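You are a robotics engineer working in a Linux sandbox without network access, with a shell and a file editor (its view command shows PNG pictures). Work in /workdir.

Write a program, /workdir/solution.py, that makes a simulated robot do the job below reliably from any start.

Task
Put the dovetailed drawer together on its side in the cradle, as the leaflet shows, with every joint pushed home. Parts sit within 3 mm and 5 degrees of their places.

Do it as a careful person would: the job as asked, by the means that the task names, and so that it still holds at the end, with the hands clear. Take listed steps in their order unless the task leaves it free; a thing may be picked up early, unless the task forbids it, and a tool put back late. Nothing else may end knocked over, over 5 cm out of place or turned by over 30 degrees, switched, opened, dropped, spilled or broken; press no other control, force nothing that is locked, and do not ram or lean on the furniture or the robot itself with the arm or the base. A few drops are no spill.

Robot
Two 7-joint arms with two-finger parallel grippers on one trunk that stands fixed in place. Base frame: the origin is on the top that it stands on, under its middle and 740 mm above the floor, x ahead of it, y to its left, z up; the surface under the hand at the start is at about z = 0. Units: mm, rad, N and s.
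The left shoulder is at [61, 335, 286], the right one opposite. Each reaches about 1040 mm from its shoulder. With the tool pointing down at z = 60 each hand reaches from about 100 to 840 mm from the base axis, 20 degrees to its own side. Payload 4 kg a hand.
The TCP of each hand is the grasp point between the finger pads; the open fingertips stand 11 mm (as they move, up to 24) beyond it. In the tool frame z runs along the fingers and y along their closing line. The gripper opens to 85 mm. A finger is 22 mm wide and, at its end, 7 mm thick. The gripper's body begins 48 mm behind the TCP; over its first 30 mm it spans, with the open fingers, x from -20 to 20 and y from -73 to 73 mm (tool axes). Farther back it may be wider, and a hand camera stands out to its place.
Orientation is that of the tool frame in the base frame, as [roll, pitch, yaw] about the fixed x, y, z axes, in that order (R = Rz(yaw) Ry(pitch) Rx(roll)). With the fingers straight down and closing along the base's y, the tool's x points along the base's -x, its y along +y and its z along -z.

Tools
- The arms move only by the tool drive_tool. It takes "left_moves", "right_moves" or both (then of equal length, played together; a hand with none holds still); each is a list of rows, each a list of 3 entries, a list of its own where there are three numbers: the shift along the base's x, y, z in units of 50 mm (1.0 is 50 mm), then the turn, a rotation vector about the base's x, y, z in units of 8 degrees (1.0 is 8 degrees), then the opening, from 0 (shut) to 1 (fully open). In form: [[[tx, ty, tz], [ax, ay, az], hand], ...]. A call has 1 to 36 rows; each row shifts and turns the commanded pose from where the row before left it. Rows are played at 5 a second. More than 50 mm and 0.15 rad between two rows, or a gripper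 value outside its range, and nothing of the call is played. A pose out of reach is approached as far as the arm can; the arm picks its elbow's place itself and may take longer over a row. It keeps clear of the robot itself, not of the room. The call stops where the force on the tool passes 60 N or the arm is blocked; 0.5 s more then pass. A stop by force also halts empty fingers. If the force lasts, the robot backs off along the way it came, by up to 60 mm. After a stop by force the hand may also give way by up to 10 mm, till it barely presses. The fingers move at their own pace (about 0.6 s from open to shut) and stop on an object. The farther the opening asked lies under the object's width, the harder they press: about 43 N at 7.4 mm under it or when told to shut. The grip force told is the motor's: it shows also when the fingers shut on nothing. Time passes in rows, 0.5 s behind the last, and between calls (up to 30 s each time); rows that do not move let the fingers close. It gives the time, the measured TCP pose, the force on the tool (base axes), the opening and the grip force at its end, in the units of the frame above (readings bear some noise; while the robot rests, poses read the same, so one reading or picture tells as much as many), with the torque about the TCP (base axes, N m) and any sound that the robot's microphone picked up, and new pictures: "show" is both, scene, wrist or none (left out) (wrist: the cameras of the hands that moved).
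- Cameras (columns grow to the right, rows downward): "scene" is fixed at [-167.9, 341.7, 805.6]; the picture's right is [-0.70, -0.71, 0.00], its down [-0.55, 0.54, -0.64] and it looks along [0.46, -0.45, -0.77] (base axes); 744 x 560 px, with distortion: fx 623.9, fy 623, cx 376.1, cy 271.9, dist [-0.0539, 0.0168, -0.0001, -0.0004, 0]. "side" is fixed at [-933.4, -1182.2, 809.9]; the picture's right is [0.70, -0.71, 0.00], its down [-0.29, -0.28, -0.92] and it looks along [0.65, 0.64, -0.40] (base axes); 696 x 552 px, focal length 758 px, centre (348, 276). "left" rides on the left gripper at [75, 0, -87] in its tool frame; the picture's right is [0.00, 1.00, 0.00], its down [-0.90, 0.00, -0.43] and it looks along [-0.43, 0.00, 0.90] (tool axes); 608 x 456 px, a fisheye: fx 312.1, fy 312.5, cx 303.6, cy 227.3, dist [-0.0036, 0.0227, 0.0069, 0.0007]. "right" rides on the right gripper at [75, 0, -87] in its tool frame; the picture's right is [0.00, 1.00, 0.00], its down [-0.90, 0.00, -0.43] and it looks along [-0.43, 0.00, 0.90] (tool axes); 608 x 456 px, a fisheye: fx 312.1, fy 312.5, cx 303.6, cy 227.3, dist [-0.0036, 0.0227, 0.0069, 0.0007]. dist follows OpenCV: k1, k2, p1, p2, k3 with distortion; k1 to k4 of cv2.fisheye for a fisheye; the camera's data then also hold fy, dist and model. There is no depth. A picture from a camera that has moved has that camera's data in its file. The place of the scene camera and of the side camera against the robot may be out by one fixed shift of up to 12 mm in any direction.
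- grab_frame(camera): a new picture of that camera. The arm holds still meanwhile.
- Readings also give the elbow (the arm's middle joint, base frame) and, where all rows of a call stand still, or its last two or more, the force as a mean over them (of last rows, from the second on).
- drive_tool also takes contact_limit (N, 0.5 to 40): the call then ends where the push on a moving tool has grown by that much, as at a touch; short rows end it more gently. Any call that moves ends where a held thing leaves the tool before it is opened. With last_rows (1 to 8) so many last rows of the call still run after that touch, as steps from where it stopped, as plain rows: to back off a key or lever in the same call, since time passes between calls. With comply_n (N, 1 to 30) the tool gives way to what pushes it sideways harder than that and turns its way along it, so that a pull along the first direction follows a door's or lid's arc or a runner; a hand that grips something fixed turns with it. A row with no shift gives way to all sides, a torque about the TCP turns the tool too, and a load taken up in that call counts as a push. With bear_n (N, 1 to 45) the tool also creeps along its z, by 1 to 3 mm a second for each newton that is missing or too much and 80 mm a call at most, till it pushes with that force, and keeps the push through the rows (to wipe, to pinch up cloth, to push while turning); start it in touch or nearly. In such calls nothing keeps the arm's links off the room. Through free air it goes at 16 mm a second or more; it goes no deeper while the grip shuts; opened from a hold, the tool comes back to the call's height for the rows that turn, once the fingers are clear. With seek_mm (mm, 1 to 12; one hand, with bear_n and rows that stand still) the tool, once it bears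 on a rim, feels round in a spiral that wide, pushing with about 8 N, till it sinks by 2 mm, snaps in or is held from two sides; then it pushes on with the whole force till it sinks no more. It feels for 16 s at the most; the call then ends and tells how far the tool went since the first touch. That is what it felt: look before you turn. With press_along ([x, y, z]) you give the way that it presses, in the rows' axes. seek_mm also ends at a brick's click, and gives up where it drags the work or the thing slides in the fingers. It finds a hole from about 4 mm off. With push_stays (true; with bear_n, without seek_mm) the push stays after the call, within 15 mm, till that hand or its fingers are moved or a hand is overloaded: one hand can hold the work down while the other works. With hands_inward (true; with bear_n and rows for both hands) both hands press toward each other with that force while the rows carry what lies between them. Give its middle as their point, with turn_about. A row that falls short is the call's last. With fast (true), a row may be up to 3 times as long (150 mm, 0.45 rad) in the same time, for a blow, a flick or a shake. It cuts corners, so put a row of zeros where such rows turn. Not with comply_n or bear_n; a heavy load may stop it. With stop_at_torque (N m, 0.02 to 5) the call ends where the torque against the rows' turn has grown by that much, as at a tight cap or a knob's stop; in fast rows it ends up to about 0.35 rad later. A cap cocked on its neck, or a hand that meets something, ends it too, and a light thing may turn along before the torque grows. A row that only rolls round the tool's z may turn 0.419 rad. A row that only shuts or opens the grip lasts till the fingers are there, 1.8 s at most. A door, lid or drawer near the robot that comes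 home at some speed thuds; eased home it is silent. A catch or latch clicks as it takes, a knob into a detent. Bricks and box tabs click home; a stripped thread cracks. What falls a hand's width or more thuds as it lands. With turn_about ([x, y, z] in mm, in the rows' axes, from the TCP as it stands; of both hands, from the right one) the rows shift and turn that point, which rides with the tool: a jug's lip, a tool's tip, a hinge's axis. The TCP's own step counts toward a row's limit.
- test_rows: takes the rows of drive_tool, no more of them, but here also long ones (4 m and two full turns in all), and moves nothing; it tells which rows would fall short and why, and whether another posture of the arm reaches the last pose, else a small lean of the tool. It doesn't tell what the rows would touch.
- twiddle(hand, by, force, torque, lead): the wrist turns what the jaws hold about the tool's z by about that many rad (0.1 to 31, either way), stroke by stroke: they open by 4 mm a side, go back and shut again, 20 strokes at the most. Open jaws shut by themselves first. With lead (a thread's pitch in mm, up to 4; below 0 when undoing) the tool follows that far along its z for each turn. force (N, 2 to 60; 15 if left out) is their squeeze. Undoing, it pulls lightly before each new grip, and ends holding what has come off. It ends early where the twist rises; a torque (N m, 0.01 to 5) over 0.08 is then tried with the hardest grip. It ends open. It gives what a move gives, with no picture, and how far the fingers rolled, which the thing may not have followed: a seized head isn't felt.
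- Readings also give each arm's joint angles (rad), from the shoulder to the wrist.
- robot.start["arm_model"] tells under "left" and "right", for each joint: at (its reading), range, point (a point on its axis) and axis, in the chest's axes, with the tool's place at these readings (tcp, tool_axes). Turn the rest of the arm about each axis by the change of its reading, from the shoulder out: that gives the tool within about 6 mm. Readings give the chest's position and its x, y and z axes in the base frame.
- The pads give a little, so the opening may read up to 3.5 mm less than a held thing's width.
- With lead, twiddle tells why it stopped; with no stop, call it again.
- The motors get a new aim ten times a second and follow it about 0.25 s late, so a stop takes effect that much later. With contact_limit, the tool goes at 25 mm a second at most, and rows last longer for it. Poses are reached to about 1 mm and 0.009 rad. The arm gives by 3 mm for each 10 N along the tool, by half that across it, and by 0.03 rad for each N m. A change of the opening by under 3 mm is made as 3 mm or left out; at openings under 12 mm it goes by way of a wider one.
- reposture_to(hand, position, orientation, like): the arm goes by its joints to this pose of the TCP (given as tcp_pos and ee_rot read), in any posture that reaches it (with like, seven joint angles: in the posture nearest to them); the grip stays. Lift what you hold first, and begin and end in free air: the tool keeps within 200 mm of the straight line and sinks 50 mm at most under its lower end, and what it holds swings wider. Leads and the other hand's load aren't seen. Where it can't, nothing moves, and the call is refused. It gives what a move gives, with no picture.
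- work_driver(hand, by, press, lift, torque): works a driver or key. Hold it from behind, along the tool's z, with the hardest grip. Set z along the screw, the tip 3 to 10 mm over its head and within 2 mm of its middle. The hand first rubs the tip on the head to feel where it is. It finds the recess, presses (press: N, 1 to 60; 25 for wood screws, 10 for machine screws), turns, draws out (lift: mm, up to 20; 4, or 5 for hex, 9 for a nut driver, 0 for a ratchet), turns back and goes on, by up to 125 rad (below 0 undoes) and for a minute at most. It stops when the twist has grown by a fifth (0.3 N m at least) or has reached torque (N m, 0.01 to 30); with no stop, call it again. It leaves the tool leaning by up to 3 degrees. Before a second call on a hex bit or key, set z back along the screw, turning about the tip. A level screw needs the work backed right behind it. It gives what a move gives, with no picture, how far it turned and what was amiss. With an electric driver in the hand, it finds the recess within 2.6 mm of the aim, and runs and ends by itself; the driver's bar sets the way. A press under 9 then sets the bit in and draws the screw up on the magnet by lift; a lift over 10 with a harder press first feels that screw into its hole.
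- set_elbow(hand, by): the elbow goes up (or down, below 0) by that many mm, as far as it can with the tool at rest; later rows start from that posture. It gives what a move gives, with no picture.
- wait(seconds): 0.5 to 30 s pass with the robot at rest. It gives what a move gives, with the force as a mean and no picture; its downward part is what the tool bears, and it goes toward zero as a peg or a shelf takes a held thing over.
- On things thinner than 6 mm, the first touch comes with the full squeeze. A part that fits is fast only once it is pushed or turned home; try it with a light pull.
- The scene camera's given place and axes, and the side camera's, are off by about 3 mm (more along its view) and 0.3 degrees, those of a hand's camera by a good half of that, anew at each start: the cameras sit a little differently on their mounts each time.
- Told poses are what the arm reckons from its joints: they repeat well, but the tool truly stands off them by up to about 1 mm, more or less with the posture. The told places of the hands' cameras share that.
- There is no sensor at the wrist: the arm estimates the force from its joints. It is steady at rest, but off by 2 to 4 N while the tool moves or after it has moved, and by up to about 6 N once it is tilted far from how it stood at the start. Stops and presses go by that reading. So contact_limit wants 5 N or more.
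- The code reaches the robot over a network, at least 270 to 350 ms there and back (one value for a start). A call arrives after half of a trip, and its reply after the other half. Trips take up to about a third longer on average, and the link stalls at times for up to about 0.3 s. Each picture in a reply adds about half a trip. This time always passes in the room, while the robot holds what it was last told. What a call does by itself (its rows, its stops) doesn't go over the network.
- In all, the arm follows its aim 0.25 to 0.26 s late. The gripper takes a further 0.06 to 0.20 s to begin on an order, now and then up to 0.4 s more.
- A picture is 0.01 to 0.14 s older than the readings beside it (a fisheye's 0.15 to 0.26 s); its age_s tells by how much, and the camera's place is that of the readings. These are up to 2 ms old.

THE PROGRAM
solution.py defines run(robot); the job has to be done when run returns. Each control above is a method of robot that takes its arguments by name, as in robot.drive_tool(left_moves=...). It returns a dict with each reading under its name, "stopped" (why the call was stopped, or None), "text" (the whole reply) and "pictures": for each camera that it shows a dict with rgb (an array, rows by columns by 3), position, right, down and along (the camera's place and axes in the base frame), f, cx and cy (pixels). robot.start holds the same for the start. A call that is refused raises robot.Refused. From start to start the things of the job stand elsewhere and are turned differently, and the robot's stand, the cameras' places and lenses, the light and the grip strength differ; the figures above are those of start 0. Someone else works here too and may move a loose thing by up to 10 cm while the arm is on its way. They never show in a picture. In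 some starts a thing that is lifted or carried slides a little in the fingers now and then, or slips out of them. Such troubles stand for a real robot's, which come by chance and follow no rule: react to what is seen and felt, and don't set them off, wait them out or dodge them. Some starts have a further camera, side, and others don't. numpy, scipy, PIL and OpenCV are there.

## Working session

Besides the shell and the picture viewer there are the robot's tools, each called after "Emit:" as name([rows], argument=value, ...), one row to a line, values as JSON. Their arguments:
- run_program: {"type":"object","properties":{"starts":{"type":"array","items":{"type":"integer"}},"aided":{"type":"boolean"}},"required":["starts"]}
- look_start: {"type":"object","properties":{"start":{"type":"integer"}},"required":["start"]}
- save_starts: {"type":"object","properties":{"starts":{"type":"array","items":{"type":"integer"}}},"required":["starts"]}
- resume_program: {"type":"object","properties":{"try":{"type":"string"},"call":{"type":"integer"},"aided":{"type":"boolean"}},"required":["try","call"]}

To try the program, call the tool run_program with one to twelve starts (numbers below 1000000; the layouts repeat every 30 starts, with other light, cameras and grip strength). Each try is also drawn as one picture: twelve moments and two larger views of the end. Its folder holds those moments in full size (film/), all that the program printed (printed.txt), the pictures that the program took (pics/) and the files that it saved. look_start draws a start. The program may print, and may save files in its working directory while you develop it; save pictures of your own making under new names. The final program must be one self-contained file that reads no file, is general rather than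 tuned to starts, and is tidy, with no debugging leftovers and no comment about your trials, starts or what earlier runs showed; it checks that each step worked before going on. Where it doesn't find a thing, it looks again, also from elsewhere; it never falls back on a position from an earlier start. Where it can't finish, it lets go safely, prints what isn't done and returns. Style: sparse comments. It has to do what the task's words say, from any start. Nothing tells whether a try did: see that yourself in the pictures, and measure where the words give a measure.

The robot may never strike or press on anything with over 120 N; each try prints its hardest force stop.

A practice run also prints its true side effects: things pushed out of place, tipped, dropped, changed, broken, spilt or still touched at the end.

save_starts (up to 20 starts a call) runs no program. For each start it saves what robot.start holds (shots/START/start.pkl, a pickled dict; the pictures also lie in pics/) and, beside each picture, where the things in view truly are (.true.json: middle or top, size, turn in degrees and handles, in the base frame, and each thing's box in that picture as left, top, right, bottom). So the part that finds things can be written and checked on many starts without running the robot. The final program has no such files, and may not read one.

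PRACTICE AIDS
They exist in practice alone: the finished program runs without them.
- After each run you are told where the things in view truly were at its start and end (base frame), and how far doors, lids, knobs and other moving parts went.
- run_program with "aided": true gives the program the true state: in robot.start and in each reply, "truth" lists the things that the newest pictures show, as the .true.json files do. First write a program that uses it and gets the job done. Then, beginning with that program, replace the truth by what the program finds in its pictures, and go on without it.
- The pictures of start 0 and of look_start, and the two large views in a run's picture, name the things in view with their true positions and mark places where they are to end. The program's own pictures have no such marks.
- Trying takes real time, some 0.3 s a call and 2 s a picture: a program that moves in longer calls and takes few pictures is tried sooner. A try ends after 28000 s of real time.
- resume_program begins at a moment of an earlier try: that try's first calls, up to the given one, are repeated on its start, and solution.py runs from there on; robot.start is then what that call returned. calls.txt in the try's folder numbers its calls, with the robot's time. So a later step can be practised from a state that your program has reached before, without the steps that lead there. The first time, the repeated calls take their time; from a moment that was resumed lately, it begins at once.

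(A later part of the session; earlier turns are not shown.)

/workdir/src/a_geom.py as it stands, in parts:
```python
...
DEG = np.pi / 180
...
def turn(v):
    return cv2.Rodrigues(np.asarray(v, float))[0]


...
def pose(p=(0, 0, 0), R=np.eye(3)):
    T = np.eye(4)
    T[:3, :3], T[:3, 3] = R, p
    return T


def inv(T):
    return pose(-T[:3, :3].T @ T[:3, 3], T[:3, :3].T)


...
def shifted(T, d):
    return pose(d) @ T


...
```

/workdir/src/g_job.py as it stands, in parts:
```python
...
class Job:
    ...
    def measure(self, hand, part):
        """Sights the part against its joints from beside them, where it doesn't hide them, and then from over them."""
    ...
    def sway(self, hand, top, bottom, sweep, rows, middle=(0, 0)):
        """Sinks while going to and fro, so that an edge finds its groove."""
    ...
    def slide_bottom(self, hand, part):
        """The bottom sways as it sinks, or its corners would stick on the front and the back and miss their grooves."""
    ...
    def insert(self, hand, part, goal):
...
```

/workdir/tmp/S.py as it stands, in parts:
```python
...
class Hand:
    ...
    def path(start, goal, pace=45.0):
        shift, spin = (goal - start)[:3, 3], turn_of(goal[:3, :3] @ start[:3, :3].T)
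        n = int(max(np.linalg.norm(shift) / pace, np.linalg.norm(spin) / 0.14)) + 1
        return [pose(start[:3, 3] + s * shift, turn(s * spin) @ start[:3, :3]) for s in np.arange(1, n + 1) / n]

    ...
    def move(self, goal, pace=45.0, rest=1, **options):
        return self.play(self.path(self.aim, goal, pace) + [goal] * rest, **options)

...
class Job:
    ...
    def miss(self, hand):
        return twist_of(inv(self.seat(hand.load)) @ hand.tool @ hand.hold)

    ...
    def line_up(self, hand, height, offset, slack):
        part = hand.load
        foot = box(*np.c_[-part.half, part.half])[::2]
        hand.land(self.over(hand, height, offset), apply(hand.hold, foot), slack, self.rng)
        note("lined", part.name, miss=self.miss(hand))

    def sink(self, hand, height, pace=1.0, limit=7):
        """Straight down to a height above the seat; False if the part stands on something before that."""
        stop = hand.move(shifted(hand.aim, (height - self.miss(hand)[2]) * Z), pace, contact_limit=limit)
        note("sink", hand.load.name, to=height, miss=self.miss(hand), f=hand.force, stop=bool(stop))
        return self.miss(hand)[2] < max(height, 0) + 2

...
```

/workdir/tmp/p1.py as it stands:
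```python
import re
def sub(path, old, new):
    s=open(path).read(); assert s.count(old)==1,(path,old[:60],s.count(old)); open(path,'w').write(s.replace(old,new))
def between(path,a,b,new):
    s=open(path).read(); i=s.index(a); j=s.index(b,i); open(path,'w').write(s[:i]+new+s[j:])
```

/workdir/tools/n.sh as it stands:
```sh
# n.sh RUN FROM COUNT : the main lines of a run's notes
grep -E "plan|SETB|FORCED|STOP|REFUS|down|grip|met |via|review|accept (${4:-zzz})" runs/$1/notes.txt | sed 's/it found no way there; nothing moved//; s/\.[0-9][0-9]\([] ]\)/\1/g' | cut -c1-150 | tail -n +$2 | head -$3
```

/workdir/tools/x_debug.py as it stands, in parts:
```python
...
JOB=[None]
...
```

Emit:
run_program(starts=[163,165,174,151,153,156,157,158,159,160], aided=true)

```text
start 163: the program ran to its end; ended at 318 s after 363 calls; force stops 0; side effects: none; picture: runs/034_start163/film.png
truly, at the start (base frame, mm): drawer front middle [474.0, -68.0, 15.0], turned -72.0 degrees; drawer back middle [374.0, 145.0, 68.0], turned 25.0 degrees; drawer bottom middle [282.0, -236.0, 60.0], turned -6.0 degrees; divider middle [283.0, 103.0, 60.0], turned 25.0 degrees; divider middle [329.0, 124.0, 60.0], turned 25.0 degrees; upper drawer side middle [390.0, -462.0, 9.0], turned -82.0 degrees; drawer leaflet middle [612.0, -293.0, 133.0], turned -84.0 degrees; slotted block middle [306.0, 113.0, 15.0], turned 25.0 degrees; carton leaflet middle [631.0, 255.0, 133.0], turned 90.0 degrees; slim diamond middle [470.0, 275.0, 10.0], turned -83.0 degrees; lower drawer side middle [320.0, -80.0, 15.0], turned -90.0 degrees; board rest middle [370.0, -375.0, 7.0], turned -90.0 degrees; panel block middle [282.0, -239.0, 15.0], turned -96.0 degrees; slim diamond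 middle [375.0, 322.0, 10.0], turned -86.0 degrees; slim diamond middle [280.0, 275.0, 10.0], turned -96.0 degrees; slim diamond middle [470.0, 370.0, 10.0], turned -99.0 degrees
truly, at the end (base frame, mm): drawer front middle [474.0, -68.0, 15.0], turned -72.0 degrees; drawer back middle [374.0, 145.0, 68.0], turned 25.0 degrees; drawer bottom middle [282.0, -236.0, 60.0], turned -6.0 degrees; divider middle [283.0, 103.0, 60.0], turned 25.0 degrees; divider middle [329.0, 124.0, 60.0], turned 25.0 degrees; upper drawer side middle [390.0, -462.0, 9.0], turned -82.0 degrees; slim diamond middle [280.0, 370.0, 10.0], turned -82.0 degrees; ten-sided frame middle [335.0, 550.0, 12.0], turned -90.0 degrees; slim diamond middle [375.0, 322.0, 10.0], turned -86.0 degrees; board rest middle [370.0, -375.0, 7.0], turned -90.0 degrees; slim diamond middle [280.0, 275.0, 10.0], turned -96.0 degrees; slim diamond middle [470.0, 370.0, 10.0], turned -99.0 degrees; slim diamond middle [470.0, 275.0, 10.0], turned -83.0 degrees; panel block middle [282.0, -239.0, 15.0], turned -96.0 degrees
Setback: the place for the front is out of reach.
Setback: the place for the front is out of reach.
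Setback: the place for the front is out of reach.
Setback: the place for the front is out of reach.
Setback: the place for the front is out of reach.
Setback: the place for the front is out of reach.
Setback: the place for the front is out of reach.
Setback: the place for the front is out of reach.
Setback: the place for the front is out of reach.
Setback: the place for the front is out of reach.
Setback: the place for the front is out of reach.
Setback: the place for the front is out of reach.
Setback: the place for the front is out of reach.
Setback: the place for the front is out of reach.
Not done: front, back, bottom, first divider, second divider, upper side.
fitted [0, 0, 0, 0, 0, 0] calls 363 views 12

start 165: the program ran to its end; ended at 1467 s after 405 calls; force stops 0; side effects: none; picture: runs/034_start165/film.png
truly, at the start (base frame, mm): drawer front middle [179.0, -68.0, 15.0], turned -88.0 degrees; drawer back middle [347.0, 141.0, 68.0], turned -30.0 degrees; drawer bottom middle [321.0, -186.0, 60.0], turned 6.0 degrees; divider middle [260.0, 190.0, 60.0], turned -30.0 degrees; divider middle [304.0, 165.0, 60.0], turned -30.0 degrees; upper drawer side middle [404.0, -409.0, 14.0], turned -123.0 degrees; drawer leaflet middle [633.0, -171.0, 133.0], turned -88.0 degrees; panel block middle [321.0, -189.0, 15.0], turned -84.0 degrees; board rest middle [329.0, -344.0, 7.0], turned -106.0 degrees; slotted block middle [282.0, 178.0, 15.0], turned -30.0 degrees; carton leaflet middle [631.0, 305.0, 133.0], turned 90.0 degrees; slim diamond middle [470.0, 325.0, 10.0], turned -83.0 degrees; lower drawer side middle [320.0, -30.0, 15.0], turned -90.0 degrees; slim diamond middle [375.0, 372.0, 10.0], turned -86.0 degrees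; slim diamond middle [280.0, 325.0, 10.0], turned -96.0 degrees; slim diamond middle [470.0, 420.0, 10.0], turned -99.0 degrees
truly, at the end (base frame, mm): drawer front middle [319.0, 69.0, 69.0], turned -89.0 degrees; drawer back middle [321.0, -120.0, 69.0], turned -90.0 degrees; drawer bottom middle [339.0, -29.0, 69.0], turned 90.0 degrees; divider middle [314.0, -58.0, 69.0], turned -90.0 degrees; divider middle [314.0, -2.0, 69.0], turned -89.0 degrees; upper drawer side middle [320.0, -30.0, 123.0], turned -89.0 degrees; slim diamond middle [280.0, 420.0, 10.0], turned -82.0 degrees; slim diamond middle [375.0, 372.0, 10.0], turned -86.0 degrees; slim diamond middle [280.0, 325.0, 10.0], turned -96.0 degrees; ten-sided frame middle [335.0, 600.0, 12.0], turned -90.0 degrees; slim diamond middle [470.0, 420.0, 10.0], turned -99.0 degrees; board rest middle [329.0, -344.0, 7.0], turned -106.0 degrees; slim diamond middle [470.0, 325.0, 10.0], turned -83.0 degrees; slotted block middle [283.0, 177.0, 15.0], turned -30.0 degrees
Setback: the front is out of reach.
Setback: the front is out of reach.
Setback: the front isn't where it was seen.
The drawer is together.
fitted [1, 1, 1, 1, 1, 1] calls 405 views 118

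start 174: the program ran to its end; ended at 2070 s after 297 calls; force stops 0; side effects: none; picture: runs/034_start174/film.png
truly, at the start (base frame, mm): drawer front middle [226.0, 173.0, 28.0], turned -138.0 degrees; drawer back middle [422.0, 209.0, 68.0], turned -5.0 degrees; drawer bottom middle [401.0, -194.0, 60.0], turned 19.0 degrees; divider middle [322.0, 218.0, 60.0], turned -5.0 degrees; divider middle [372.0, 213.0, 60.0], turned -5.0 degrees; upper drawer side middle [434.0, -375.0, 18.0], turned 47.0 degrees; carton leaflet middle [631.0, 305.0, 133.0], turned 90.0 degrees; slim diamond middle [470.0, 325.0, 10.0], turned -83.0 degrees; drawer leaflet middle [637.0, -141.0, 133.0], turned -90.0 degrees; panel block middle [402.0, -196.0, 15.0], turned -71.0 degrees; slotted block middle [347.0, 215.0, 15.0], turned -5.0 degrees; slim diamond middle [375.0, 372.0, 10.0], turned -86.0 degrees; lower drawer side middle [320.0, -30.0, 15.0], turned -90.0 degrees; slim diamond middle [470.0, 420.0, 10.0], turned -99.0 degrees; slim diamond middle [280.0, 325.0, 10.0], turned -96.0 degrees; board rest middle [370.0, -325.0, 7.0], turned -90.0 degrees
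truly, at the end (base frame, mm): drawer front middle [199.0, -135.0, 60.0], turned -180.0 degrees; drawer back middle [422.0, 209.0, 68.0], turned -5.0 degrees; drawer bottom middle [401.0, -194.0, 60.0], turned 19.0 degrees; divider middle [322.0, 218.0, 60.0], turned -5.0 degrees; divider middle [372.0, 213.0, 60.0], turned -5.0 degrees; upper drawer side middle [434.0, -375.0, 18.0], turned 47.0 degrees; slim diamond middle [280.0, 420.0, 10.0], turned -82.0 degrees; slim diamond middle [375.0, 372.0, 10.0], turned -86.0 degrees; slim diamond middle [280.0, 325.0, 10.0], turned -96.0 degrees; ten-sided frame middle [335.0, 600.0, 12.0], turned -90.0 degrees; slim diamond middle [470.0, 420.0, 10.0], turned -99.0 degrees; slim diamond middle [470.0, 325.0, 10.0], turned -83.0 degrees; board rest middle [370.0, -325.0, 7.0], turned -90.0 degrees; slotted block middle [347.0, 215.0, 15.0], turned -5.0 degrees
Setback: there is no way to take hold of the front.
Setback: there is no way to take hold of the front.
Setback: there is no way to take hold of the front.
Setback: there is no way to take hold of the front.
Setback: there is no way to take hold of the front.
Setback: there is no way to take hold of the front.
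Setback: there is no way to take hold of the front.
Setback: there is no way to take hold of the front.
Setback: there is no way to take hold of the front.
Setback: there is no way to take hold of the front.
Setback: there is no way to take hold of the front.
Setback: there is no way to take hold of the front.
Setback: there is no way to take hold of the front.
Not done: front, back, bottom, first divider, second divider, upper side.
fitted [0, 0, 0, 0, 0, 0] calls 297 views 148

start 151: the program ran to its end; ended at 1174 s after 401 calls; force stops 0; side effects: none; picture: runs/034_start151/film.png
truly, at the start (base frame, mm): drawer front middle [184.0, 120.0, 60.0], turned -105.0 degrees; drawer back middle [458.0, 223.0, 68.0], turned -7.0 degrees; drawer bottom middle [307.0, -101.0, 60.0], turned 15.0 degrees; divider middle [359.0, 234.0, 60.0], turned -7.0 degrees; divider middle [409.0, 228.0, 60.0], turned -7.0 degrees; upper drawer side middle [218.0, -283.0, 15.0], turned -113.0 degrees; carton leaflet middle [631.0, 405.0, 133.0], turned 90.0 degrees; slim diamond middle [470.0, 425.0, 10.0], turned -83.0 degrees; drawer leaflet middle [577.0, -86.0, 133.0], turned -89.0 degrees; panel block middle [308.0, -103.0, 15.0], turned -75.0 degrees; lower drawer side middle [320.0, 70.0, 15.0], turned -90.0 degrees; slim diamond middle [375.0, 472.0, 10.0], turned -86.0 degrees; slim diamond middle [470.0, 520.0, 10.0], turned -99.0 degrees; slotted block middle [384.0, 231.0, 15.0], turned -7.0 degrees; slim diamond middle [280.0, 425.0, 10.0], turned -96.0 degrees; slim diamond middle [280.0, 520.0, 10.0], turned -82.0 degrees
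truly, at the end (base frame, mm): drawer front middle [321.0, 169.0, 69.0], turned -90.0 degrees; drawer back middle [321.0, -20.0, 69.0], turned -90.0 degrees; drawer bottom middle [340.0, 71.0, 69.0], turned 90.0 degrees; divider middle [311.0, 98.0, 69.0], turned -90.0 degrees; divider middle [313.0, 42.0, 69.0], turned -90.0 degrees; upper drawer side middle [321.0, 70.0, 123.0], turned -90.0 degrees; slim diamond middle [280.0, 425.0, 10.0], turned -96.0 degrees; slim diamond middle [280.0, 520.0, 10.0], turned -82.0 degrees; slim diamond middle [375.0, 472.0, 10.0], turned -86.0 degrees; slim diamond middle [470.0, 425.0, 10.0], turned -83.0 degrees; slim diamond middle [470.0, 520.0, 10.0], turned -99.0 degrees; slotted block middle [384.0, 231.0, 15.0], turned -7.0 degrees; ten-sided frame middle [335.0, 700.0, 12.0], turned -90.0 degrees; carton leaflet middle [631.0, 405.0, 133.0], turned 90.0 degrees
Setback: the bottom doesn't go home.
The back isn't home.
The front leans; setting it upright.
Setback: the bottom doesn't go home.
The back leans; setting it upright.
The drawer is together.
fitted [1, 1, 1, 1, 1, 1] calls 401 views 88

start 153: the program ran to its end; ended at 1098 s after 342 calls; force stops 0; side effects: none; picture: runs/034_start153/film.png
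truly, at the start (base frame, mm): drawer front middle [381.0, -50.0, 60.0], turned -161.0 degrees; drawer back middle [418.0, 106.0, 68.0], turned -15.0 degrees; drawer bottom middle [304.0, -286.0, 60.0], turned 7.0 degrees; divider middle [321.0, 133.0, 60.0], turned -15.0 degrees; divider middle [369.0, 119.0, 60.0], turned -15.0 degrees; upper drawer side middle [322.0, -446.0, 19.0], turned -146.0 degrees; carton leaflet middle [581.0, 205.0, 133.0], turned 90.0 degrees; slotted block middle [345.0, 126.0, 15.0], turned -15.0 degrees; drawer leaflet middle [574.0, -258.0, 133.0], turned -90.0 degrees; slim diamond middle [420.0, 225.0, 10.0], turned -83.0 degrees; panel block middle [304.0, -284.0, 15.0], turned -83.0 degrees; slim diamond middle [325.0, 272.0, 10.0], turned -86.0 degrees; lower drawer side middle [270.0, -130.0, 15.0], turned -90.0 degrees; board rest middle [277.0, -451.0, 7.0], turned -55.0 degrees; slim diamond middle [420.0, 320.0, 10.0], turned -99.0 degrees; slim diamond middle [230.0, 225.0, 10.0], turned -96.0 degrees
truly, at the end (base frame, mm): drawer front middle [270.0, -32.0, 69.0], turned -90.0 degrees; drawer back middle [271.0, -220.0, 69.0], turned -90.0 degrees; drawer bottom middle [290.0, -131.0, 69.0], turned 90.0 degrees; divider middle [264.0, -159.0, 69.0], turned -89.0 degrees; divider middle [264.0, -103.0, 69.0], turned -90.0 degrees; upper drawer side middle [271.0, -131.0, 123.0], turned -90.0 degrees; ten-sided frame middle [285.0, 500.0, 12.0], turned -90.0 degrees; board rest middle [278.0, -453.0, 7.0], turned -55.0 degrees; slim diamond middle [230.0, 320.0, 10.0], turned -82.0 degrees; slim diamond middle [420.0, 320.0, 10.0], turned -99.0 degrees; slim diamond middle [325.0, 272.0, 10.0], turned -86.0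 degrees; panel block middle [304.0, -285.0, 15.0], turned -83.0 degrees; slim diamond middle [230.0, 225.0, 10.0], turned -96.0 degrees; slim diamond middle [420.0, 225.0, 10.0], turned -83.0 degrees; broad diamond middle [420.0, 680.0, 10.0], turned -99.0 degrees; parquetry leaflet middle [589.0, 660.0, 133.0], turned -90.0 degrees
Setback: the bottom doesn't go home.
Setback: the bottom didn't stay where it was put.
The back leans; setting it upright.
The drawer is together.
fitted [1, 1, 1, 1, 1, 1] calls 342 views 86

start 156: the program ran to its end; ended at 637 s after 198 calls; force stops 0; side effects: none; picture: runs/034_start156/film.png
truly, at the start (base frame, mm): drawer front middle [432.0, 89.0, 60.0], turned 151.0 degrees; drawer back middle [421.0, 202.0, 68.0], turned -7.0 degrees; drawer bottom middle [382.0, -170.0, 60.0], turned -27.0 degrees; divider middle [322.0, 214.0, 60.0], turned -7.0 degrees; divider middle [371.0, 208.0, 60.0], turned -7.0 degrees; upper drawer side middle [273.0, -389.0, 6.0], turned 136.0 degrees; drawer leaflet middle [620.0, -118.0, 133.0], turned -98.0 degrees; panel block middle [381.0, -172.0, 15.0], turned -117.0 degrees; lower drawer side middle [320.0, 20.0, 15.0], turned -90.0 degrees; board rest middle [370.0, -275.0, 7.0], turned -90.0 degrees; slotted block middle [346.0, 211.0, 15.0], turned -7.0 degrees; slim diamond middle [470.0, 375.0, 10.0], turned -83.0 degrees; slim diamond middle [280.0, 375.0, 10.0], turned -96.0 degrees; slim diamond middle [375.0, 422.0, 10.0], turned -86.0 degrees; carton leaflet middle [631.0, 355.0, 133.0], turned 90.0 degrees; slim diamond middle [470.0, 470.0, 10.0], turned -99.0 degrees
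truly, at the end (base frame, mm): drawer front middle [320.0, 119.0, 69.0], turned -90.0 degrees; drawer back middle [320.0, -70.0, 69.0], turned -91.0 degrees; drawer bottom middle [339.0, 20.0, 69.0], turned -90.0 degrees; divider middle [313.0, 48.0, 69.0], turned -90.0 degrees; divider middle [314.0, -8.0, 69.0], turned -90.0 degrees; upper drawer side middle [320.0, 20.0, 123.0], turned -90.0 degrees; slim diamond middle [280.0, 470.0, 10.0], turned -82.0 degrees; slim diamond middle [280.0, 375.0, 10.0], turned -96.0 degrees; slim diamond middle [375.0, 422.0, 10.0], turned -86.0 degrees; slim diamond middle [470.0, 470.0, 10.0], turned -99.0 degrees; slim diamond middle [470.0, 375.0, 10.0], turned -83.0 degrees; ten-sided frame middle [335.0, 650.0, 12.0], turned -90.0 degrees; slotted block middle [346.0, 211.0, 15.0], turned -7.0 degrees; board rest middle [370.0, -275.0, 7.0], turned -90.0 degrees
The drawer is together.
fitted [1, 1, 1, 1, 1, 1] calls 198 views 53

start 157: the program ran to its end; ended at 655 s after 211 calls; force stops 0; side effects: none; picture: runs/034_start157/film.png
truly, at the start (base frame, mm): drawer front middle [125.0, 86.0, 60.0], turned 159.0 degrees; drawer back middle [452.0, 177.0, 68.0], turned -26.0 degrees; drawer bottom middle [354.0, -156.0, 60.0], turned 34.0 degrees; divider middle [362.0, 220.0, 60.0], turned -26.0 degrees; divider middle [407.0, 199.0, 60.0], turned -26.0 degrees; upper drawer side middle [369.0, -412.0, 6.0], turned -41.0 degrees; drawer leaflet middle [638.0, -161.0, 133.0], turned -89.0 degrees; panel block middle [355.0, -158.0, 15.0], turned -56.0 degrees; board rest middle [370.0, -275.0, 7.0], turned -90.0 degrees; carton leaflet middle [631.0, 355.0, 133.0], turned 90.0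 degrees; lower drawer side middle [320.0, 20.0, 15.0], turned -90.0 degrees; slim diamond middle [470.0, 375.0, 10.0], turned -83.0 degrees; slotted block middle [384.0, 209.0, 15.0], turned -26.0 degrees; slim diamond middle [375.0, 422.0, 10.0], turned -86.0 degrees; slim diamond middle [470.0, 470.0, 10.0], turned -99.0 degrees; slim diamond middle [280.0, 375.0, 10.0], turned -96.0 degrees
truly, at the end (base frame, mm): drawer front middle [319.0, 119.0, 69.0], turned -90.0 degrees; drawer back middle [319.0, -70.0, 69.0], turned -90.0 degrees; drawer bottom middle [338.0, 19.0, 69.0], turned 90.0 degrees; divider middle [313.0, 48.0, 69.0], turned -90.0 degrees; divider middle [312.0, -8.0, 69.0], turned -90.0 degrees; upper drawer side middle [319.0, 20.0, 123.0], turned -90.0 degrees; slim diamond middle [280.0, 470.0, 10.0], turned -82.0 degrees; slim diamond middle [280.0, 375.0, 10.0], turned -96.0 degrees; slim diamond middle [375.0, 422.0, 10.0], turned -86.0 degrees; slim diamond middle [470.0, 470.0, 10.0], turned -99.0 degrees; slim diamond middle [470.0, 375.0, 10.0], turned -83.0 degrees; ten-sided frame middle [335.0, 650.0, 12.0], turned -90.0 degrees; slotted block middle [386.0, 209.0, 15.0], turned -26.0 degrees; board rest middle [370.0, -275.0, 7.0], turned -90.0 degrees
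The drawer is together.
fitted [1, 1, 1, 1, 1, 1] calls 211 views 53

start 158: the program ran to its end; ended at 1302 s after 354 calls; force stops 0; side effects: none; picture: runs/034_start158/film.png
truly, at the start (base frame, mm): drawer front middle [421.0, 204.0, 60.0], turned 112.0 degrees; drawer back middle [280.0, 246.0, 68.0], turned 23.0 degrees; drawer bottom middle [296.0, -161.0, 60.0], turned -26.0 degrees; divider middle [188.0, 207.0, 60.0], turned 23.0 degrees; divider middle [234.0, 227.0, 60.0], turned 23.0 degrees; upper drawer side middle [247.0, -374.0, 6.0], turned 179.0 degrees; carton leaflet middle [581.0, 355.0, 133.0], turned 90.0 degrees; drawer leaflet middle [574.0, -132.0, 133.0], turned -86.0 degrees; slim diamond middle [420.0, 375.0, 10.0], turned -83.0 degrees; slim diamond middle [420.0, 470.0, 10.0], turned -99.0 degrees; slim diamond middle [325.0, 422.0, 10.0], turned -86.0 degrees; panel block middle [295.0, -163.0, 15.0], turned -116.0 degrees; lower drawer side middle [270.0, 20.0, 15.0], turned -90.0 degrees; slim diamond middle [230.0, 375.0, 10.0], turned -96.0 degrees; slotted block middle [211.0, 217.0, 15.0], turned 23.0 degrees; board rest middle [320.0, -275.0, 7.0], turned -90.0 degrees
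truly, at the end (base frame, mm): drawer front middle [270.0, 119.0, 69.0], turned -90.0 degrees; drawer back middle [271.0, -70.0, 69.0], turned -90.0 degrees; drawer bottom middle [289.0, 20.0, 69.0], turned -90.0 degrees; divider middle [262.0, -8.0, 69.0], turned -90.0 degrees; divider middle [263.0, 48.0, 69.0], turned -90.0 degrees; upper drawer side middle [270.0, 20.0, 123.0], turned -90.0 degrees; slim diamond middle [325.0, 422.0, 10.0], turned -86.0 degrees; slim diamond middle [230.0, 470.0, 10.0], turned -82.0 degrees; slim diamond middle [230.0, 375.0, 10.0], turned -96.0 degrees; slim diamond middle [420.0, 470.0, 10.0], turned -99.0 degrees; slim diamond middle [420.0, 375.0, 10.0], turned -83.0 degrees; ten-sided frame middle [285.0, 650.0, 12.0], turned -90.0 degrees; carton leaflet middle [581.0, 355.0, 133.0], turned 90.0 degrees; slotted block middle [211.0, 217.0, 15.0], turned 23.0 degrees; board rest middle [320.0, -275.0, 7.0], turned -90.0 degrees
Setback: the front slipped out of the fingers.
Setback: the front didn't stay where it was put.
The back leans; setting it upright.
Setback: the upper side isn't where it was seen.
The drawer is together.
fitted [1, 1, 1, 1, 1, 1] calls 354 views 107

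start 159: the program ran to its end; ended at 970 s after 335 calls; force stops 0; side effects: none; picture: runs/034_start159/film.png
truly, at the start (base frame, mm): drawer front middle [414.0, 63.0, 60.0], turned 31.0 degrees; drawer back middle [395.0, 214.0, 68.0], turned 4.0 degrees; drawer bottom middle [337.0, -227.0, 60.0], turned -13.0 degrees; divider middle [296.0, 208.0, 60.0], turned 4.0 degrees; divider middle [346.0, 211.0, 60.0], turned 4.0 degrees; upper drawer side middle [326.0, -429.0, 13.0], turned -38.0 degrees; drawer leaflet middle [573.0, -193.0, 133.0], turned -90.0 degrees; panel block middle [337.0, -230.0, 15.0], turned -103.0 degrees; carton leaflet middle [581.0, 305.0, 133.0], turned 90.0 degrees; slotted block middle [321.0, 209.0, 15.0], turned 4.0 degrees; slim diamond middle [420.0, 325.0, 10.0], turned -83.0 degrees; slim diamond middle [325.0, 372.0, 10.0], turned -86.0 degrees; board rest middle [299.0, -376.0, 7.0], turned -83.0 degrees; slim diamond middle [420.0, 420.0, 10.0], turned -99.0 degrees; slim diamond middle [230.0, 325.0, 10.0], turned -96.0 degrees; lower drawer side middle [270.0, -30.0, 15.0], turned -90.0 degrees
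truly, at the end (base frame, mm): drawer front middle [271.0, 68.0, 69.0], turned -90.0 degrees; drawer back middle [271.0, -120.0, 69.0], turned -90.0 degrees; drawer bottom middle [290.0, -30.0, 69.0], turned 90.0 degrees; divider middle [261.0, -58.0, 69.0], turned -90.0 degrees; divider middle [264.0, -3.0, 69.0], turned -90.0 degrees; upper drawer side middle [271.0, -30.0, 123.0], turned -90.0 degrees; slim diamond middle [230.0, 420.0, 10.0], turned -82.0 degrees; slim diamond middle [325.0, 372.0, 10.0], turned -86.0 degrees; slim diamond middle [420.0, 420.0, 10.0], turned -99.0 degrees; slim diamond middle [230.0, 325.0, 10.0], turned -96.0 degrees; ten-sided frame middle [285.0, 600.0, 12.0], turned -90.0 degrees; board rest middle [299.0, -376.0, 7.0], turned -83.0 degrees; slim diamond middle [420.0, 325.0, 10.0], turned -83.0 degrees; slotted block middle [320.0, 209.0, 15.0], turned 4.0 degrees; carton leaflet middle [581.0, 305.0, 133.0], turned 90.0 degrees
Setback: the bottom doesn't go home.
The back leans; setting it upright.
The back leans; setting it upright.
The drawer is together.
fitted [1, 1, 1, 1, 1, 1] calls 335 views 79

start 160: the program ran to its end; ended at 675 s after 215 calls; force stops 0; side effects: none; picture: runs/034_start160/film.png
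truly, at the start (base frame, mm): drawer front middle [427.0, -160.0, 60.0], turned -168.0 degrees; drawer back middle [378.0, 108.0, 68.0], turned 9.0 degrees; drawer bottom middle [365.0, -261.0, 60.0], turned 21.0 degrees; divider middle [279.0, 92.0, 60.0], turned 9.0 degrees; divider middle [329.0, 100.0, 60.0], turned 9.0 degrees; upper drawer side middle [230.0, -449.0, 6.0], turned 141.0 degrees; drawer leaflet middle [576.0, -234.0, 133.0], turned -90.0 degrees; carton leaflet middle [581.0, 255.0, 133.0], turned 90.0 degrees; panel block middle [366.0, -263.0, 15.0], turned -69.0 degrees; board rest middle [320.0, -375.0, 7.0], turned -90.0 degrees; slim diamond middle [420.0, 275.0, 10.0], turned -83.0 degrees; slotted block middle [304.0, 96.0, 15.0], turned 9.0 degrees; knob pack middle [800.0, 10.0, 16.0], turned -176.0 degrees
truly, at the end (base frame, mm): drawer front middle [269.0, 19.0, 69.0], turned -90.0 degrees; drawer back middle [270.0, -170.0, 69.0], turned -90.0 degrees; drawer bottom middle [288.0, -80.0, 69.0], turned 90.0 degrees; divider middle [263.0, -108.0, 69.0], turned -90.0 degrees; divider middle [262.0, -52.0, 69.0], turned -90.0 degrees; upper drawer side middle [270.0, -80.0, 123.0], turned -90.0 degrees; ten-sided frame middle [285.0, 550.0, 12.0], turned -90.0 degrees; slim diamond middle [230.0, 370.0, 10.0], turned -82.0 degrees; slim diamond middle [325.0, 322.0, 10.0], turned -86.0 degrees; slim diamond middle [420.0, 370.0, 10.0], turned -99.0 degrees; board rest middle [320.0, -375.0, 7.0], turned -90.0 degrees; slim diamond middle [230.0, 275.0, 10.0], turned -96.0 degrees; slim diamond middle [420.0, 275.0, 10.0], turned -83.0 degrees; panel block middle [366.0, -262.0, 15.0], turned -69.0 degrees; carton leaflet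 middle [581.0, 255.0, 133.0], turned 90.0 degrees
The drawer is together.
fitted [1, 1, 1, 1, 1, 1] calls 215 views 54
```

```bash
cd /workdir; for r in 151 153 159 156 157 160 158 165; do echo == $r; grep -E "(lined|sway|sink|press) bottom|plan bottom" runs/034_start$r/notes.txt | sed 's/start=.*end/end/; s/span=4.00 direct=True//; s/ bottom//' | cut -c1-110 | awk '/to=-2/{n++; if(n>1)next} /plan/{n=0} {print}' | head -$([ $r = 151 ] && echo 22 || ([ $r = 153 -o $r = 159 ] && echo 8 || echo 5)); done
```

```text
== 151
#73 v23 plan hand=left  end=[338.70 68.92 112.01 | -2 -1 1570]
#94 v28 lined miss=[-0.01 0.44 115.96 | 2 0 -2]
#96 v28 sway to=102 miss=[0.29 0.04 102.16 | 2 0 -2] f=[ 1.1 -0.6 -1. ] stop=False
#98 v28 sway to=88 miss=[-0.07 -0.35 88.86 | -7 -1 -1] f=[1.2 1.7 1.7] stop=False
#100 v28 sway to=38 miss=[-0.38 0.40 37.66 | 1 -0 -0] f=[ 1.4 -1.  -1.2] stop=False
#101 v28 sink to=8 miss=[-0.57 0.54 25.46 | 2 2 -0] f=[0.5 0.6 0.3] stop=True
#102 v28 sink to=-2 miss=[-0.37 0.34 25.26 | 2 2 1] f=[-0.2  0.3  0.1] stop=True
#197 v45 plan hand=left  end=[338.70 68.92 112.01 | -2 -1 1570]
#224 v50 lined miss=[0.04 0.31 116.23 | 2 -1 1]
#226 v50 sway to=102 miss=[0.24 0.11 102.13 | 2 -1 1] f=[ 0.2  0.8 -0.5] stop=False
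#228 v50 sway to=88 miss=[-0.58 -0.18 89.32 | -5 -3 1] f=[-0.2  0.9  0. ] stop=False
#230 v50 sway to=38 miss=[0.04 -0.26 38.82 | -7 -1 1] f=[1.  0.3 1.8] stop=False
#231 v50 sink to=8 miss=[-0.08 -0.24 27.02 | -9 -3 1] f=[0.6 1.2 0. ] stop=True
#232 v50 sink to=-2 miss=[-0.59 -0.15 26.82 | -2 2 -0] f=[-0.5 -1.3 -0.5] stop=True
#274 v58 plan hand=right  end=[338.70 68.92 112.01 | 1 -2 -1572]
#290 v63 lined miss=[0.08 -0.31 116.25 | 0 1 -1]
#292 v63 sway to=102 miss=[-0.23 -0.06 101.95 | 1 1 -1] f=[ 0.3 -0.9 -0.4] stop=False
#294 v63 sway to=88 miss=[-0.13 -0.11 87.95 | 0 1 -1] f=[-1.1  1.1 -0.8] stop=False
#296 v63 sway to=38 miss=[-0.87 -0.11 37.95 | 0 2 -1] f=[-0.1  0.9 -0.4] stop=False
#297 v63 sink to=8 miss=[-0.77 0.09 7.65 | 0 2 -1] f=[-0.4  0.4  0.7] stop=False
#298 v63 sink to=-2 miss=[-0.61 0.36 3.15 | -3 3 -1] f=[-0.7 -0.1  1.9] stop=True
#305 v63 press miss=[0.74 1.72 2.75 | -4 -5 -2] force=[-1.9 -2.9 15.1]
== 153
#126 v32 plan hand=right  end=[287.62 -130.64 113.24 | -201 -204 -1560]
#142 v37 lined miss=[-0.22 0.05 116.02 | 1 -2 -1]
#144 v37 sway to=102 miss=[0.17 -0.15 101.82 | 1 -2 -1] f=[-0.6  0.9 -3.1] stop=False
#146 v37 sway to=88 miss=[0.18 -0.24 89.02 | -6 -2 -0] f=[0.9 1.  0.6] stop=False
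#148 v37 sway to=38 miss=[-0.03 -0.73 38.82 | -8 -2 -0] f=[ 0.2 -0.6 -0.1] stop=False
#149 v37 sink to=8 miss=[-0.13 -0.06 30.72 | 3 -2 -0] f=[ 1.1  0.2 -1.9] stop=True
#207 v56 plan hand=right  end=[287.60 -106.47 113.33 | -201 -204 -1560]
#223 v61 lined miss=[-0.12 0.27 115.88 | 4 -1 -1]
== 159
#128 v34 plan hand=right  end=[289.27 -31.28 112.21 | -2 0 -1569]
#147 v39 lined miss=[-0.00 -0.17 115.99 | -1 -2 -1]
#149 v39 sway to=102 miss=[0.40 -0.17 102.49 | -1 -2 -1] f=[-0.1 -2.  -3.1] stop=False
#151 v39 sway to=88 miss=[-0.50 -0.46 89.80 | -8 -2 1] f=[ 0.8 -2.8  2.4] stop=False
#153 v39 sway to=38 miss=[0.20 -0.57 38.09 | -1 -2 1] f=[-1.  -0.8  0.2] stop=False
#154 v39 sink to=8 miss=[-0.09 0.21 21.39 | 1 0 1] f=[ 0.1 -1.2  0.1] stop=True
#155 v39 sink to=-2 miss=[0.20 0.22 21.19 | 6 1 1] f=[ 0.4 -1.2 -0.6] stop=True
#194 v47 plan hand=right  end=[289.27 -31.28 112.21 | -2 0 -1569]
== 156
#69 v23 plan hand=right  end=[339.01 20.09 111.61 | 2 -1 -1572]
#87 v28 lined miss=[-0.25 -0.29 115.94 | -1 -1 0]
#89 v28 sway to=102 miss=[-0.25 -0.51 102.34 | 1 -1 0] f=[ 0.1 -1.8  2.3] stop=False
#91 v28 sway to=88 miss=[0.35 -0.06 88.74 | -5 -1 0] f=[ 0.2 -0.9  3.1] stop=False
#93 v28 sway to=38 miss=[-0.26 0.59 37.64 | 1 -1 0] f=[-1.1 -2.1  0.3] stop=False
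== 157
#78 v23 plan hand=right  end=[338.32 19.61 111.75 | 1 -6 -1571]
#96 v28 lined miss=[-0.07 0.06 115.95 | 1 2 0]
#98 v28 sway to=102 miss=[-0.47 0.14 102.15 | 3 2 0] f=[1.6 0.9 0.3] stop=False
#100 v28 sway to=88 miss=[-0.47 -0.46 87.95 | 3 2 0] f=[0.1 1.2 0.6] stop=False
#102 v28 sway to=38 miss=[0.23 -0.06 38.05 | 3 2 0] f=[-0.4  1.5  1. ] stop=False
== 160
#82 v24 plan hand=right  end=[288.50 -80.66 111.88 | 6 0 -1571]
#105 v29 lined miss=[0.07 -0.16 115.99 | 0 -2 2]
#107 v29 sway to=102 miss=[-0.58 0.54 102.49 | 0 -1 2] f=[-1.2  2.4  2. ] stop=False
#109 v29 sway to=88 miss=[-0.43 0.64 88.39 | 0 -2 0] f=[-2.4  0.7  0.8] stop=False
#111 v29 sway to=38 miss=[-0.63 0.64 37.79 | 0 -2 0] f=[-1.3  3.3  2.2] stop=False
== 158
#177 v60 plan hand=right  end=[289.88 19.86 112.32 | -0 -0 -1569]
#195 v65 lined miss=[-0.19 -0.17 115.57 | 0 -2 1]
#197 v65 sway to=102 miss=[-0.49 0.13 102.07 | 0 -2 1] f=[-1.7  0.  -0.1] stop=False
#199 v65 sway to=88 miss=[-0.59 -0.47 88.57 | -7 -2 1] f=[-2.9 -0.6  1.2] stop=False
#201 v65 sway to=38 miss=[0.21 0.03 37.47 | 0 -2 1] f=[-1.4 -0.4  0.6] stop=False
== 165
#267 v88 plan hand=right  end=[338.24 -30.14 110.96 | 1 3 -1569]
#288 v93 lined miss=[0.01 -0.36 116.02 | -1 -0 2]
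#290 v93 sway to=102 miss=[0.11 -0.16 102.42 | -1 -0 2] f=[-1.4  0.8 -0.8] stop=False
#292 v93 sway to=88 miss=[0.02 -0.16 89.32 | -8 -0 2] f=[-2.1  1.2  2.3] stop=False
#294 v93 sway to=38 miss=[-0.38 0.44 38.22 | -1 -1 3] f=[-2.   0.9 -1.7] stop=False
```

```bash
cd /workdir; export OMP_NUM_THREADS=1 OPENBLAS_NUM_THREADS=1; cat > tools/e5.py <<'EOF'

def tr(hand,tag):
    T={t['name']:t for t in hand.robot.grab_frame(camera='scene').get('truth')+hand.robot.grab_frame(camera=hand.name).get('truth')}
    m=JOB[0].miss(hand)
    print(tag,'x%.1f h%.0f r%.0f'%(m[0],m[2],1e3*m[3]),' '.join('%s%d'%(n[7:9],T[n]['tilt']) for n in ('drawer front','drawer back','drawer bottom') if n in T),end=' | ')
    return T['drawer bottom']['tilt']
def experiment(job,hand):
    for x,pace in ((1.5,2),(2.5,2),(1.5,0.4),(-1.5,2),(-2.5,2),(-1.5,0.4),(0.8,2),(0.4,2),(-0.8,2),(0,2),(-0.4,2)):
        job.line_up(hand,116,(x,0),(0.25,0.5)); print('\n',x,pace,end=' ')
        job.sink(hand,101,pace); tr(hand,'')
        job.sink(hand,80,pace); t=tr(hand,'')
        hand.move(shifted(hand.aim,(119-job.miss(hand)[2])*Z),pace=3)
        if t>1: hand.hold=inv(hand.tool)@pose(hand.tool[:3,3])@pose(R=turn(-t*DEG*X))@pose(-hand.tool[:3,3])@hand.tool@hand.hold
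        if t>5: break
EOF
python tools/resume.py 034_start151 28 tools/e5.py
```

```text
call 88 left bottom
```

Emit:
resume_program(try="034_start151", call=94, aided=true)

```text
start 151: the program ran to its end; ended at 466 s after 97 calls; force stops 0; side effects: dovetail bottom is still touched; picture: runs/035_start151/film.png
truly, at the start (base frame, mm): drawer front middle [184.0, 120.0, 60.0], turned -105.0 degrees; drawer back middle [458.0, 223.0, 68.0], turned -7.0 degrees; drawer bottom middle [307.0, -101.0, 60.0], turned 15.0 degrees; divider middle [359.0, 234.0, 60.0], turned -7.0 degrees; divider middle [409.0, 228.0, 60.0], turned -7.0 degrees; upper drawer side middle [218.0, -283.0, 15.0], turned -113.0 degrees; carton leaflet middle [631.0, 405.0, 133.0], turned 90.0 degrees; slim diamond middle [470.0, 425.0, 10.0], turned -83.0 degrees; drawer leaflet middle [577.0, -86.0, 133.0], turned -89.0 degrees; panel block middle [308.0, -103.0, 15.0], turned -75.0 degrees; lower drawer side middle [320.0, 70.0, 15.0], turned -90.0 degrees; slim diamond middle [375.0, 472.0, 10.0], turned -86.0 degrees; slim diamond middle [470.0, 520.0, 10.0], turned -99.0 degrees; slotted block middle [384.0, 231.0, 15.0], turned -7.0 degrees; slim diamond middle [280.0, 425.0, 10.0], turned -96.0 degrees; slim diamond middle [280.0, 520.0, 10.0], turned -82.0 degrees
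truly, at the end (base frame, mm): drawer front middle [319.0, 169.0, 69.0], turned -90.0 degrees; drawer back middle [318.0, -25.0, 104.0], turned -91.0 degrees; drawer bottom middle [337.0, 66.0, 183.0], turned 90.0 degrees; divider middle [359.0, 234.0, 60.0], turned -7.0 degrees; divider middle [409.0, 228.0, 60.0], turned -7.0 degrees; upper drawer side middle [218.0, -283.0, 15.0], turned -113.0 degrees; lower drawer side middle [319.0, 69.0, 15.0], turned -90.0 degrees; slotted block middle [384.0, 231.0, 15.0], turned -7.0 degrees; panel block middle [308.0, -103.0, 15.0], turned -75.0 degrees; drawer leaflet middle [577.0, -86.0, 133.0], turned -89.0 degrees; board rest middle [290.0, -229.0, 7.0], turned -116.0 degrees; slim diamond middle [280.0, 425.0, 10.0], turned -96.0 degrees; slim diamond middle [470.0, 425.0, 10.0], turned -83.0 degrees

 1.5 2  x1.4 h101 r-3 fr1 ba2 bo0 |  x1.6 h80 r-3 fr2 ba3 bo0 | 
 2.5 2  x2.6 h101 r1 fr1 ba2 bo0 |  x2.7 h80 r1 fr2 ba2 bo0 | 
 1.5 0.4  x1.3 h101 r-3 fr1 ba2 bo0 |  x1.1 h80 r-3 fr1 ba3 bo0 | 
 -1.5 2  x-1.3 h101 r-1 fr0 ba0 bo0 |  x-1.2 h79 r-1 fr1 ba3 bo0 | 
 -2.5 2  x-2.3 h101 r2 fr0 ba0 bo0 |  x-2.5 h80 r2 fr2 ba2 bo0 | 
 -1.5 0.4  x-1.6 h101 r-0 fr0 ba0 bo0 |  x-1.9 h81 r-0 fr1 ba3 bo0 | 
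 0.8 2  x1.0 h101 r-1 fr0 ba2 bo0 |  x0.9 h80 r-1 fr1 ba2 bo0 | 
 0.4 2  x0.8 h101 r-1 fr0 ba2 bo0 |  x0.7 h81 r-1 fr1 ba2 bo0 | 
 -0.8 2  x-0.8 h100 r-1 fr0 ba0 bo0 |  x-0.6 h82 r-12 fr0 ba6 bo8 | fitted [1, 1, 0, 0, 0, 0] calls 97 views 0
```

```bash
cd /workdir; export OMP_NUM_THREADS=1 OPENBLAS_NUM_THREADS=1; cat > tmp/p3.py <<'EOF'
import sys; sys.path.insert(0,'/workdir/tmp')
from p1 import *
between('src/g_job.py','    def slide_bottom','        # a slide doesn','''    def slide_bottom(self, hand, part):
        """The back's corner pin overhangs its groove and would pinch the bottom. So the bottom starts beside
        the grooves; the front and the back give way, and drop onto its ends as it sways past them."""
        self.measure(hand, part)
        self.line_up(hand, part.entry + 4, (2, 0), (0.35, 0.5))
        if self.sink(hand, 76, 2) and self.sway(hand, 76, 38, (1.3, 0), 53, (-0.4, 0)):
            self.sink(hand, 8, 2)
''')
EOF
python tmp/p3.py; N() { grep -E "plan|SETB|STOP|REFUS|via|grip|down|met |accept front" runs/$1/notes.txt | sed 's/it found no way there; nothing moved//; s/ front//; s/fit=//; s/accept ok=//' | cut -c1-150 | head -$2; }; N 034_start163 16; echo; N 034_start174 14; echo;  N 034_start165 30
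```

```text
#19 v9 True q0.74 c0.71 m0.74 n2161 pose=[474.69 -73.08 22.98 | -887 1325 -427]
#19 v9 plan hand=left span=12.00 direct=False start=[498.94 -49.70 35.30 | -815 -373 411] end=[192.18 -127.12 47.31 | -69 -256 -521]
#21 v10 True q0.75 c0.65 m0.69 n205 pose=[476.40 -74.02 21.75 | -890 1314 -442]
#22 v11 True q0.79 c0.63 m0.71 n399 pose=[475.76 -73.62 22.22 | -889 1319 -445]
#25 v11 grip width=12.00 squeeze=20.80 force=[-0.3  5.   0.7]
#29 v11 REFUSED  
#31 v11 REFUSED  
#33 v11 REFUSED  
#33 v11 via left share=0.50 y=-88.70 spin=0.03
#34 v11 REFUSED  
#35 v11 REFUSED  
#36 v11 REFUSED  
#37 v11 REFUSED  
#38 v11 REFUSED  
#39 v11 REFUSED  
#39 v11 via left share=0.25 y=-69.49 spin=0.23

#19 v9 True q0.83 c0.76 m0.83 n1479 pose=[218.91 166.50 27.78 | 1723 -772 1722]
#19 v9 plan hand=right span=12.00 direct=False start=[249.11 132.64 44.15 | 331 738 -797] end=[190.00 -119.58 104.70 | -614 -614 -1482]
#23 v10 True q0.84 c0.81 m0.84 n220 pose=[218.98 165.08 27.75 | 1722 -760 1718]
#24 v11 True q0.82 c0.82 m0.82 n424 pose=[218.94 165.19 27.57 | 1720 -763 1720]
#27 v11 grip width=12.00 squeeze=28.20 force=[1.  1.1 1.2]
#34 v12 down off=[0.39 0.17 1.30 | 3 -0 3] f=[-1.1 -1.1  0.8]
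#41 v15 True q0.79 c0.76 m0.79 n1307 pose=[190.53 -135.02 59.13 | 2218 2222 -4]
#41 v15 SETBACK there is no way to take hold of the 
#62 v26 True q0.83 c0.76 m0.83 n1716 pose=[190.45 -135.28 59.17 | 2219 2220 -5]
#62 v26 SETBACK there is no way to take hold of the 
#83 v37 True q0.80 c0.76 m0.80 n1538 pose=[190.54 -135.02 59.11 | 2219 2222 -5]
#83 v37 SETBACK there is no way to take hold of the 
#104 v48 True q0.77 c0.77 m0.77 n1637 pose=[190.27 -135.54 59.25 | 2220 2219 -3]
#104 v48 SETBACK there is no way to take hold of the 

#19 v9 True q0.83 c0.76 m0.83 n1759 pose=[177.71 -74.54 22.31 | -651 -1477 710]
#19 v9 plan hand=right span=12.00 direct=False start=[162.07 -60.88 34.37 | -858 474 -191] end=[182.44 69.09 46.67 | 274 474 -1022]
#21 v9 via right share=0.50 y=-256.40 spin=3.04
#23 v9 via right share=0.25 y=-207.02 spin=-2.48
#25 v9 via right share=0.75 y=-55.56 spin=-0.78
#27 v9 SETBACK the is out of reach 
#49 v20 True q0.86 c0.70 m0.86 n2117 pose=[178.33 -74.78 22.34 | -651 -1473 715]
#49 v20 plan hand=right span=12.00 direct=False start=[162.71 -61.10 34.41 | 679 1229 2606] end=[182.44 69.09 46.67 | 546 -315 2038]
#49 v20 via right share=0.50 y=-19.99 spin=-1.68
#51 v20 via right share=0.25 y=-82.89 spin=-2.10
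#52 v20 via right share=0.75 y=-33.79 spin=-3.04
#54 v20 SETBACK the is out of reach 
#75 v31 True q0.87 c0.71 m0.87 n2143 pose=[178.62 -74.33 22.31 | -652 -1476 715]
#75 v31 plan hand=right span=50.63 direct=False start=[178.62 -74.33 22.07 | -0 3 41] end=[166.00 56.00 22.73 | 2 3 -1006]
#76 v32 True q0.83 c0.67 m0.80 n569 pose=[178.74 -74.58 23.01 | -649 -1473 712]
#77 v33 True q0.82 c0.71 m0.82 n1137 pose=[178.78 -74.59 22.97 | -650 -1473 714]
#80 v33 grip width=44.50 squeeze=33.90 force=[-2.6  0.2  0.7]
#86 v34 down off=[-4.82 6.01 0.22 | 2 -4 4] f=[-1.5 -0.1 -0.9]
#97 v37 True q0.88 c0.79 m0.88 n1644 pose=[165.94 58.64 22.19 | -1259 -942 -85]
#97 v37 plan hand=left span=12.00 direct=False start=[169.46 79.17 34.15 | 961 602 1734] end=[197.56 69.09 46.67 | 274 -474 1022]
#99 v38 True q0.81 c0.70 m0.81 n225 pose=[165.23 58.90 22.19 | -1259 -949 -84]
#100 v39 True q0.82 c0.77 m0.82 n454 pose=[165.88 58.77 22.66 | -1259 -948 -82]
#103 v39 grip width=12.00 squeeze=34.00 force=[ 1.   0.9 -0.2]
#109 v40 down off=[0.24 0.12 0.26 | 2 -4 -3] f=[-1.3  1.9  1.1]
#116 v43 True q0.77 c0.79 m0.77 n1277 pose=[190.92 56.17 27.97 | 1582 919 -1584]
#116 v43 plan hand=left span=12.00 direct=False start=[206.03 82.35 46.66 | 278 -473 1023] end=[175.33 -167.83 29.12 | -546 946 946]
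#118 v44 True q0.71 c0.95 m0.71 n220 pose=[190.42 56.35 28.37 | 1580 910 -1585]
#119 v45 False q0.40 c0.54 m0.31 n436 pose=[190.45 56.41 28.11 | 1582 912 -1583]
#119 v45 SETBACK the isn't where it was seen 
#142 v56 True q0.90 c0.56 m0.73 n2207 pose=[138.52 96.06 22.49 | -1316 865 179]
```

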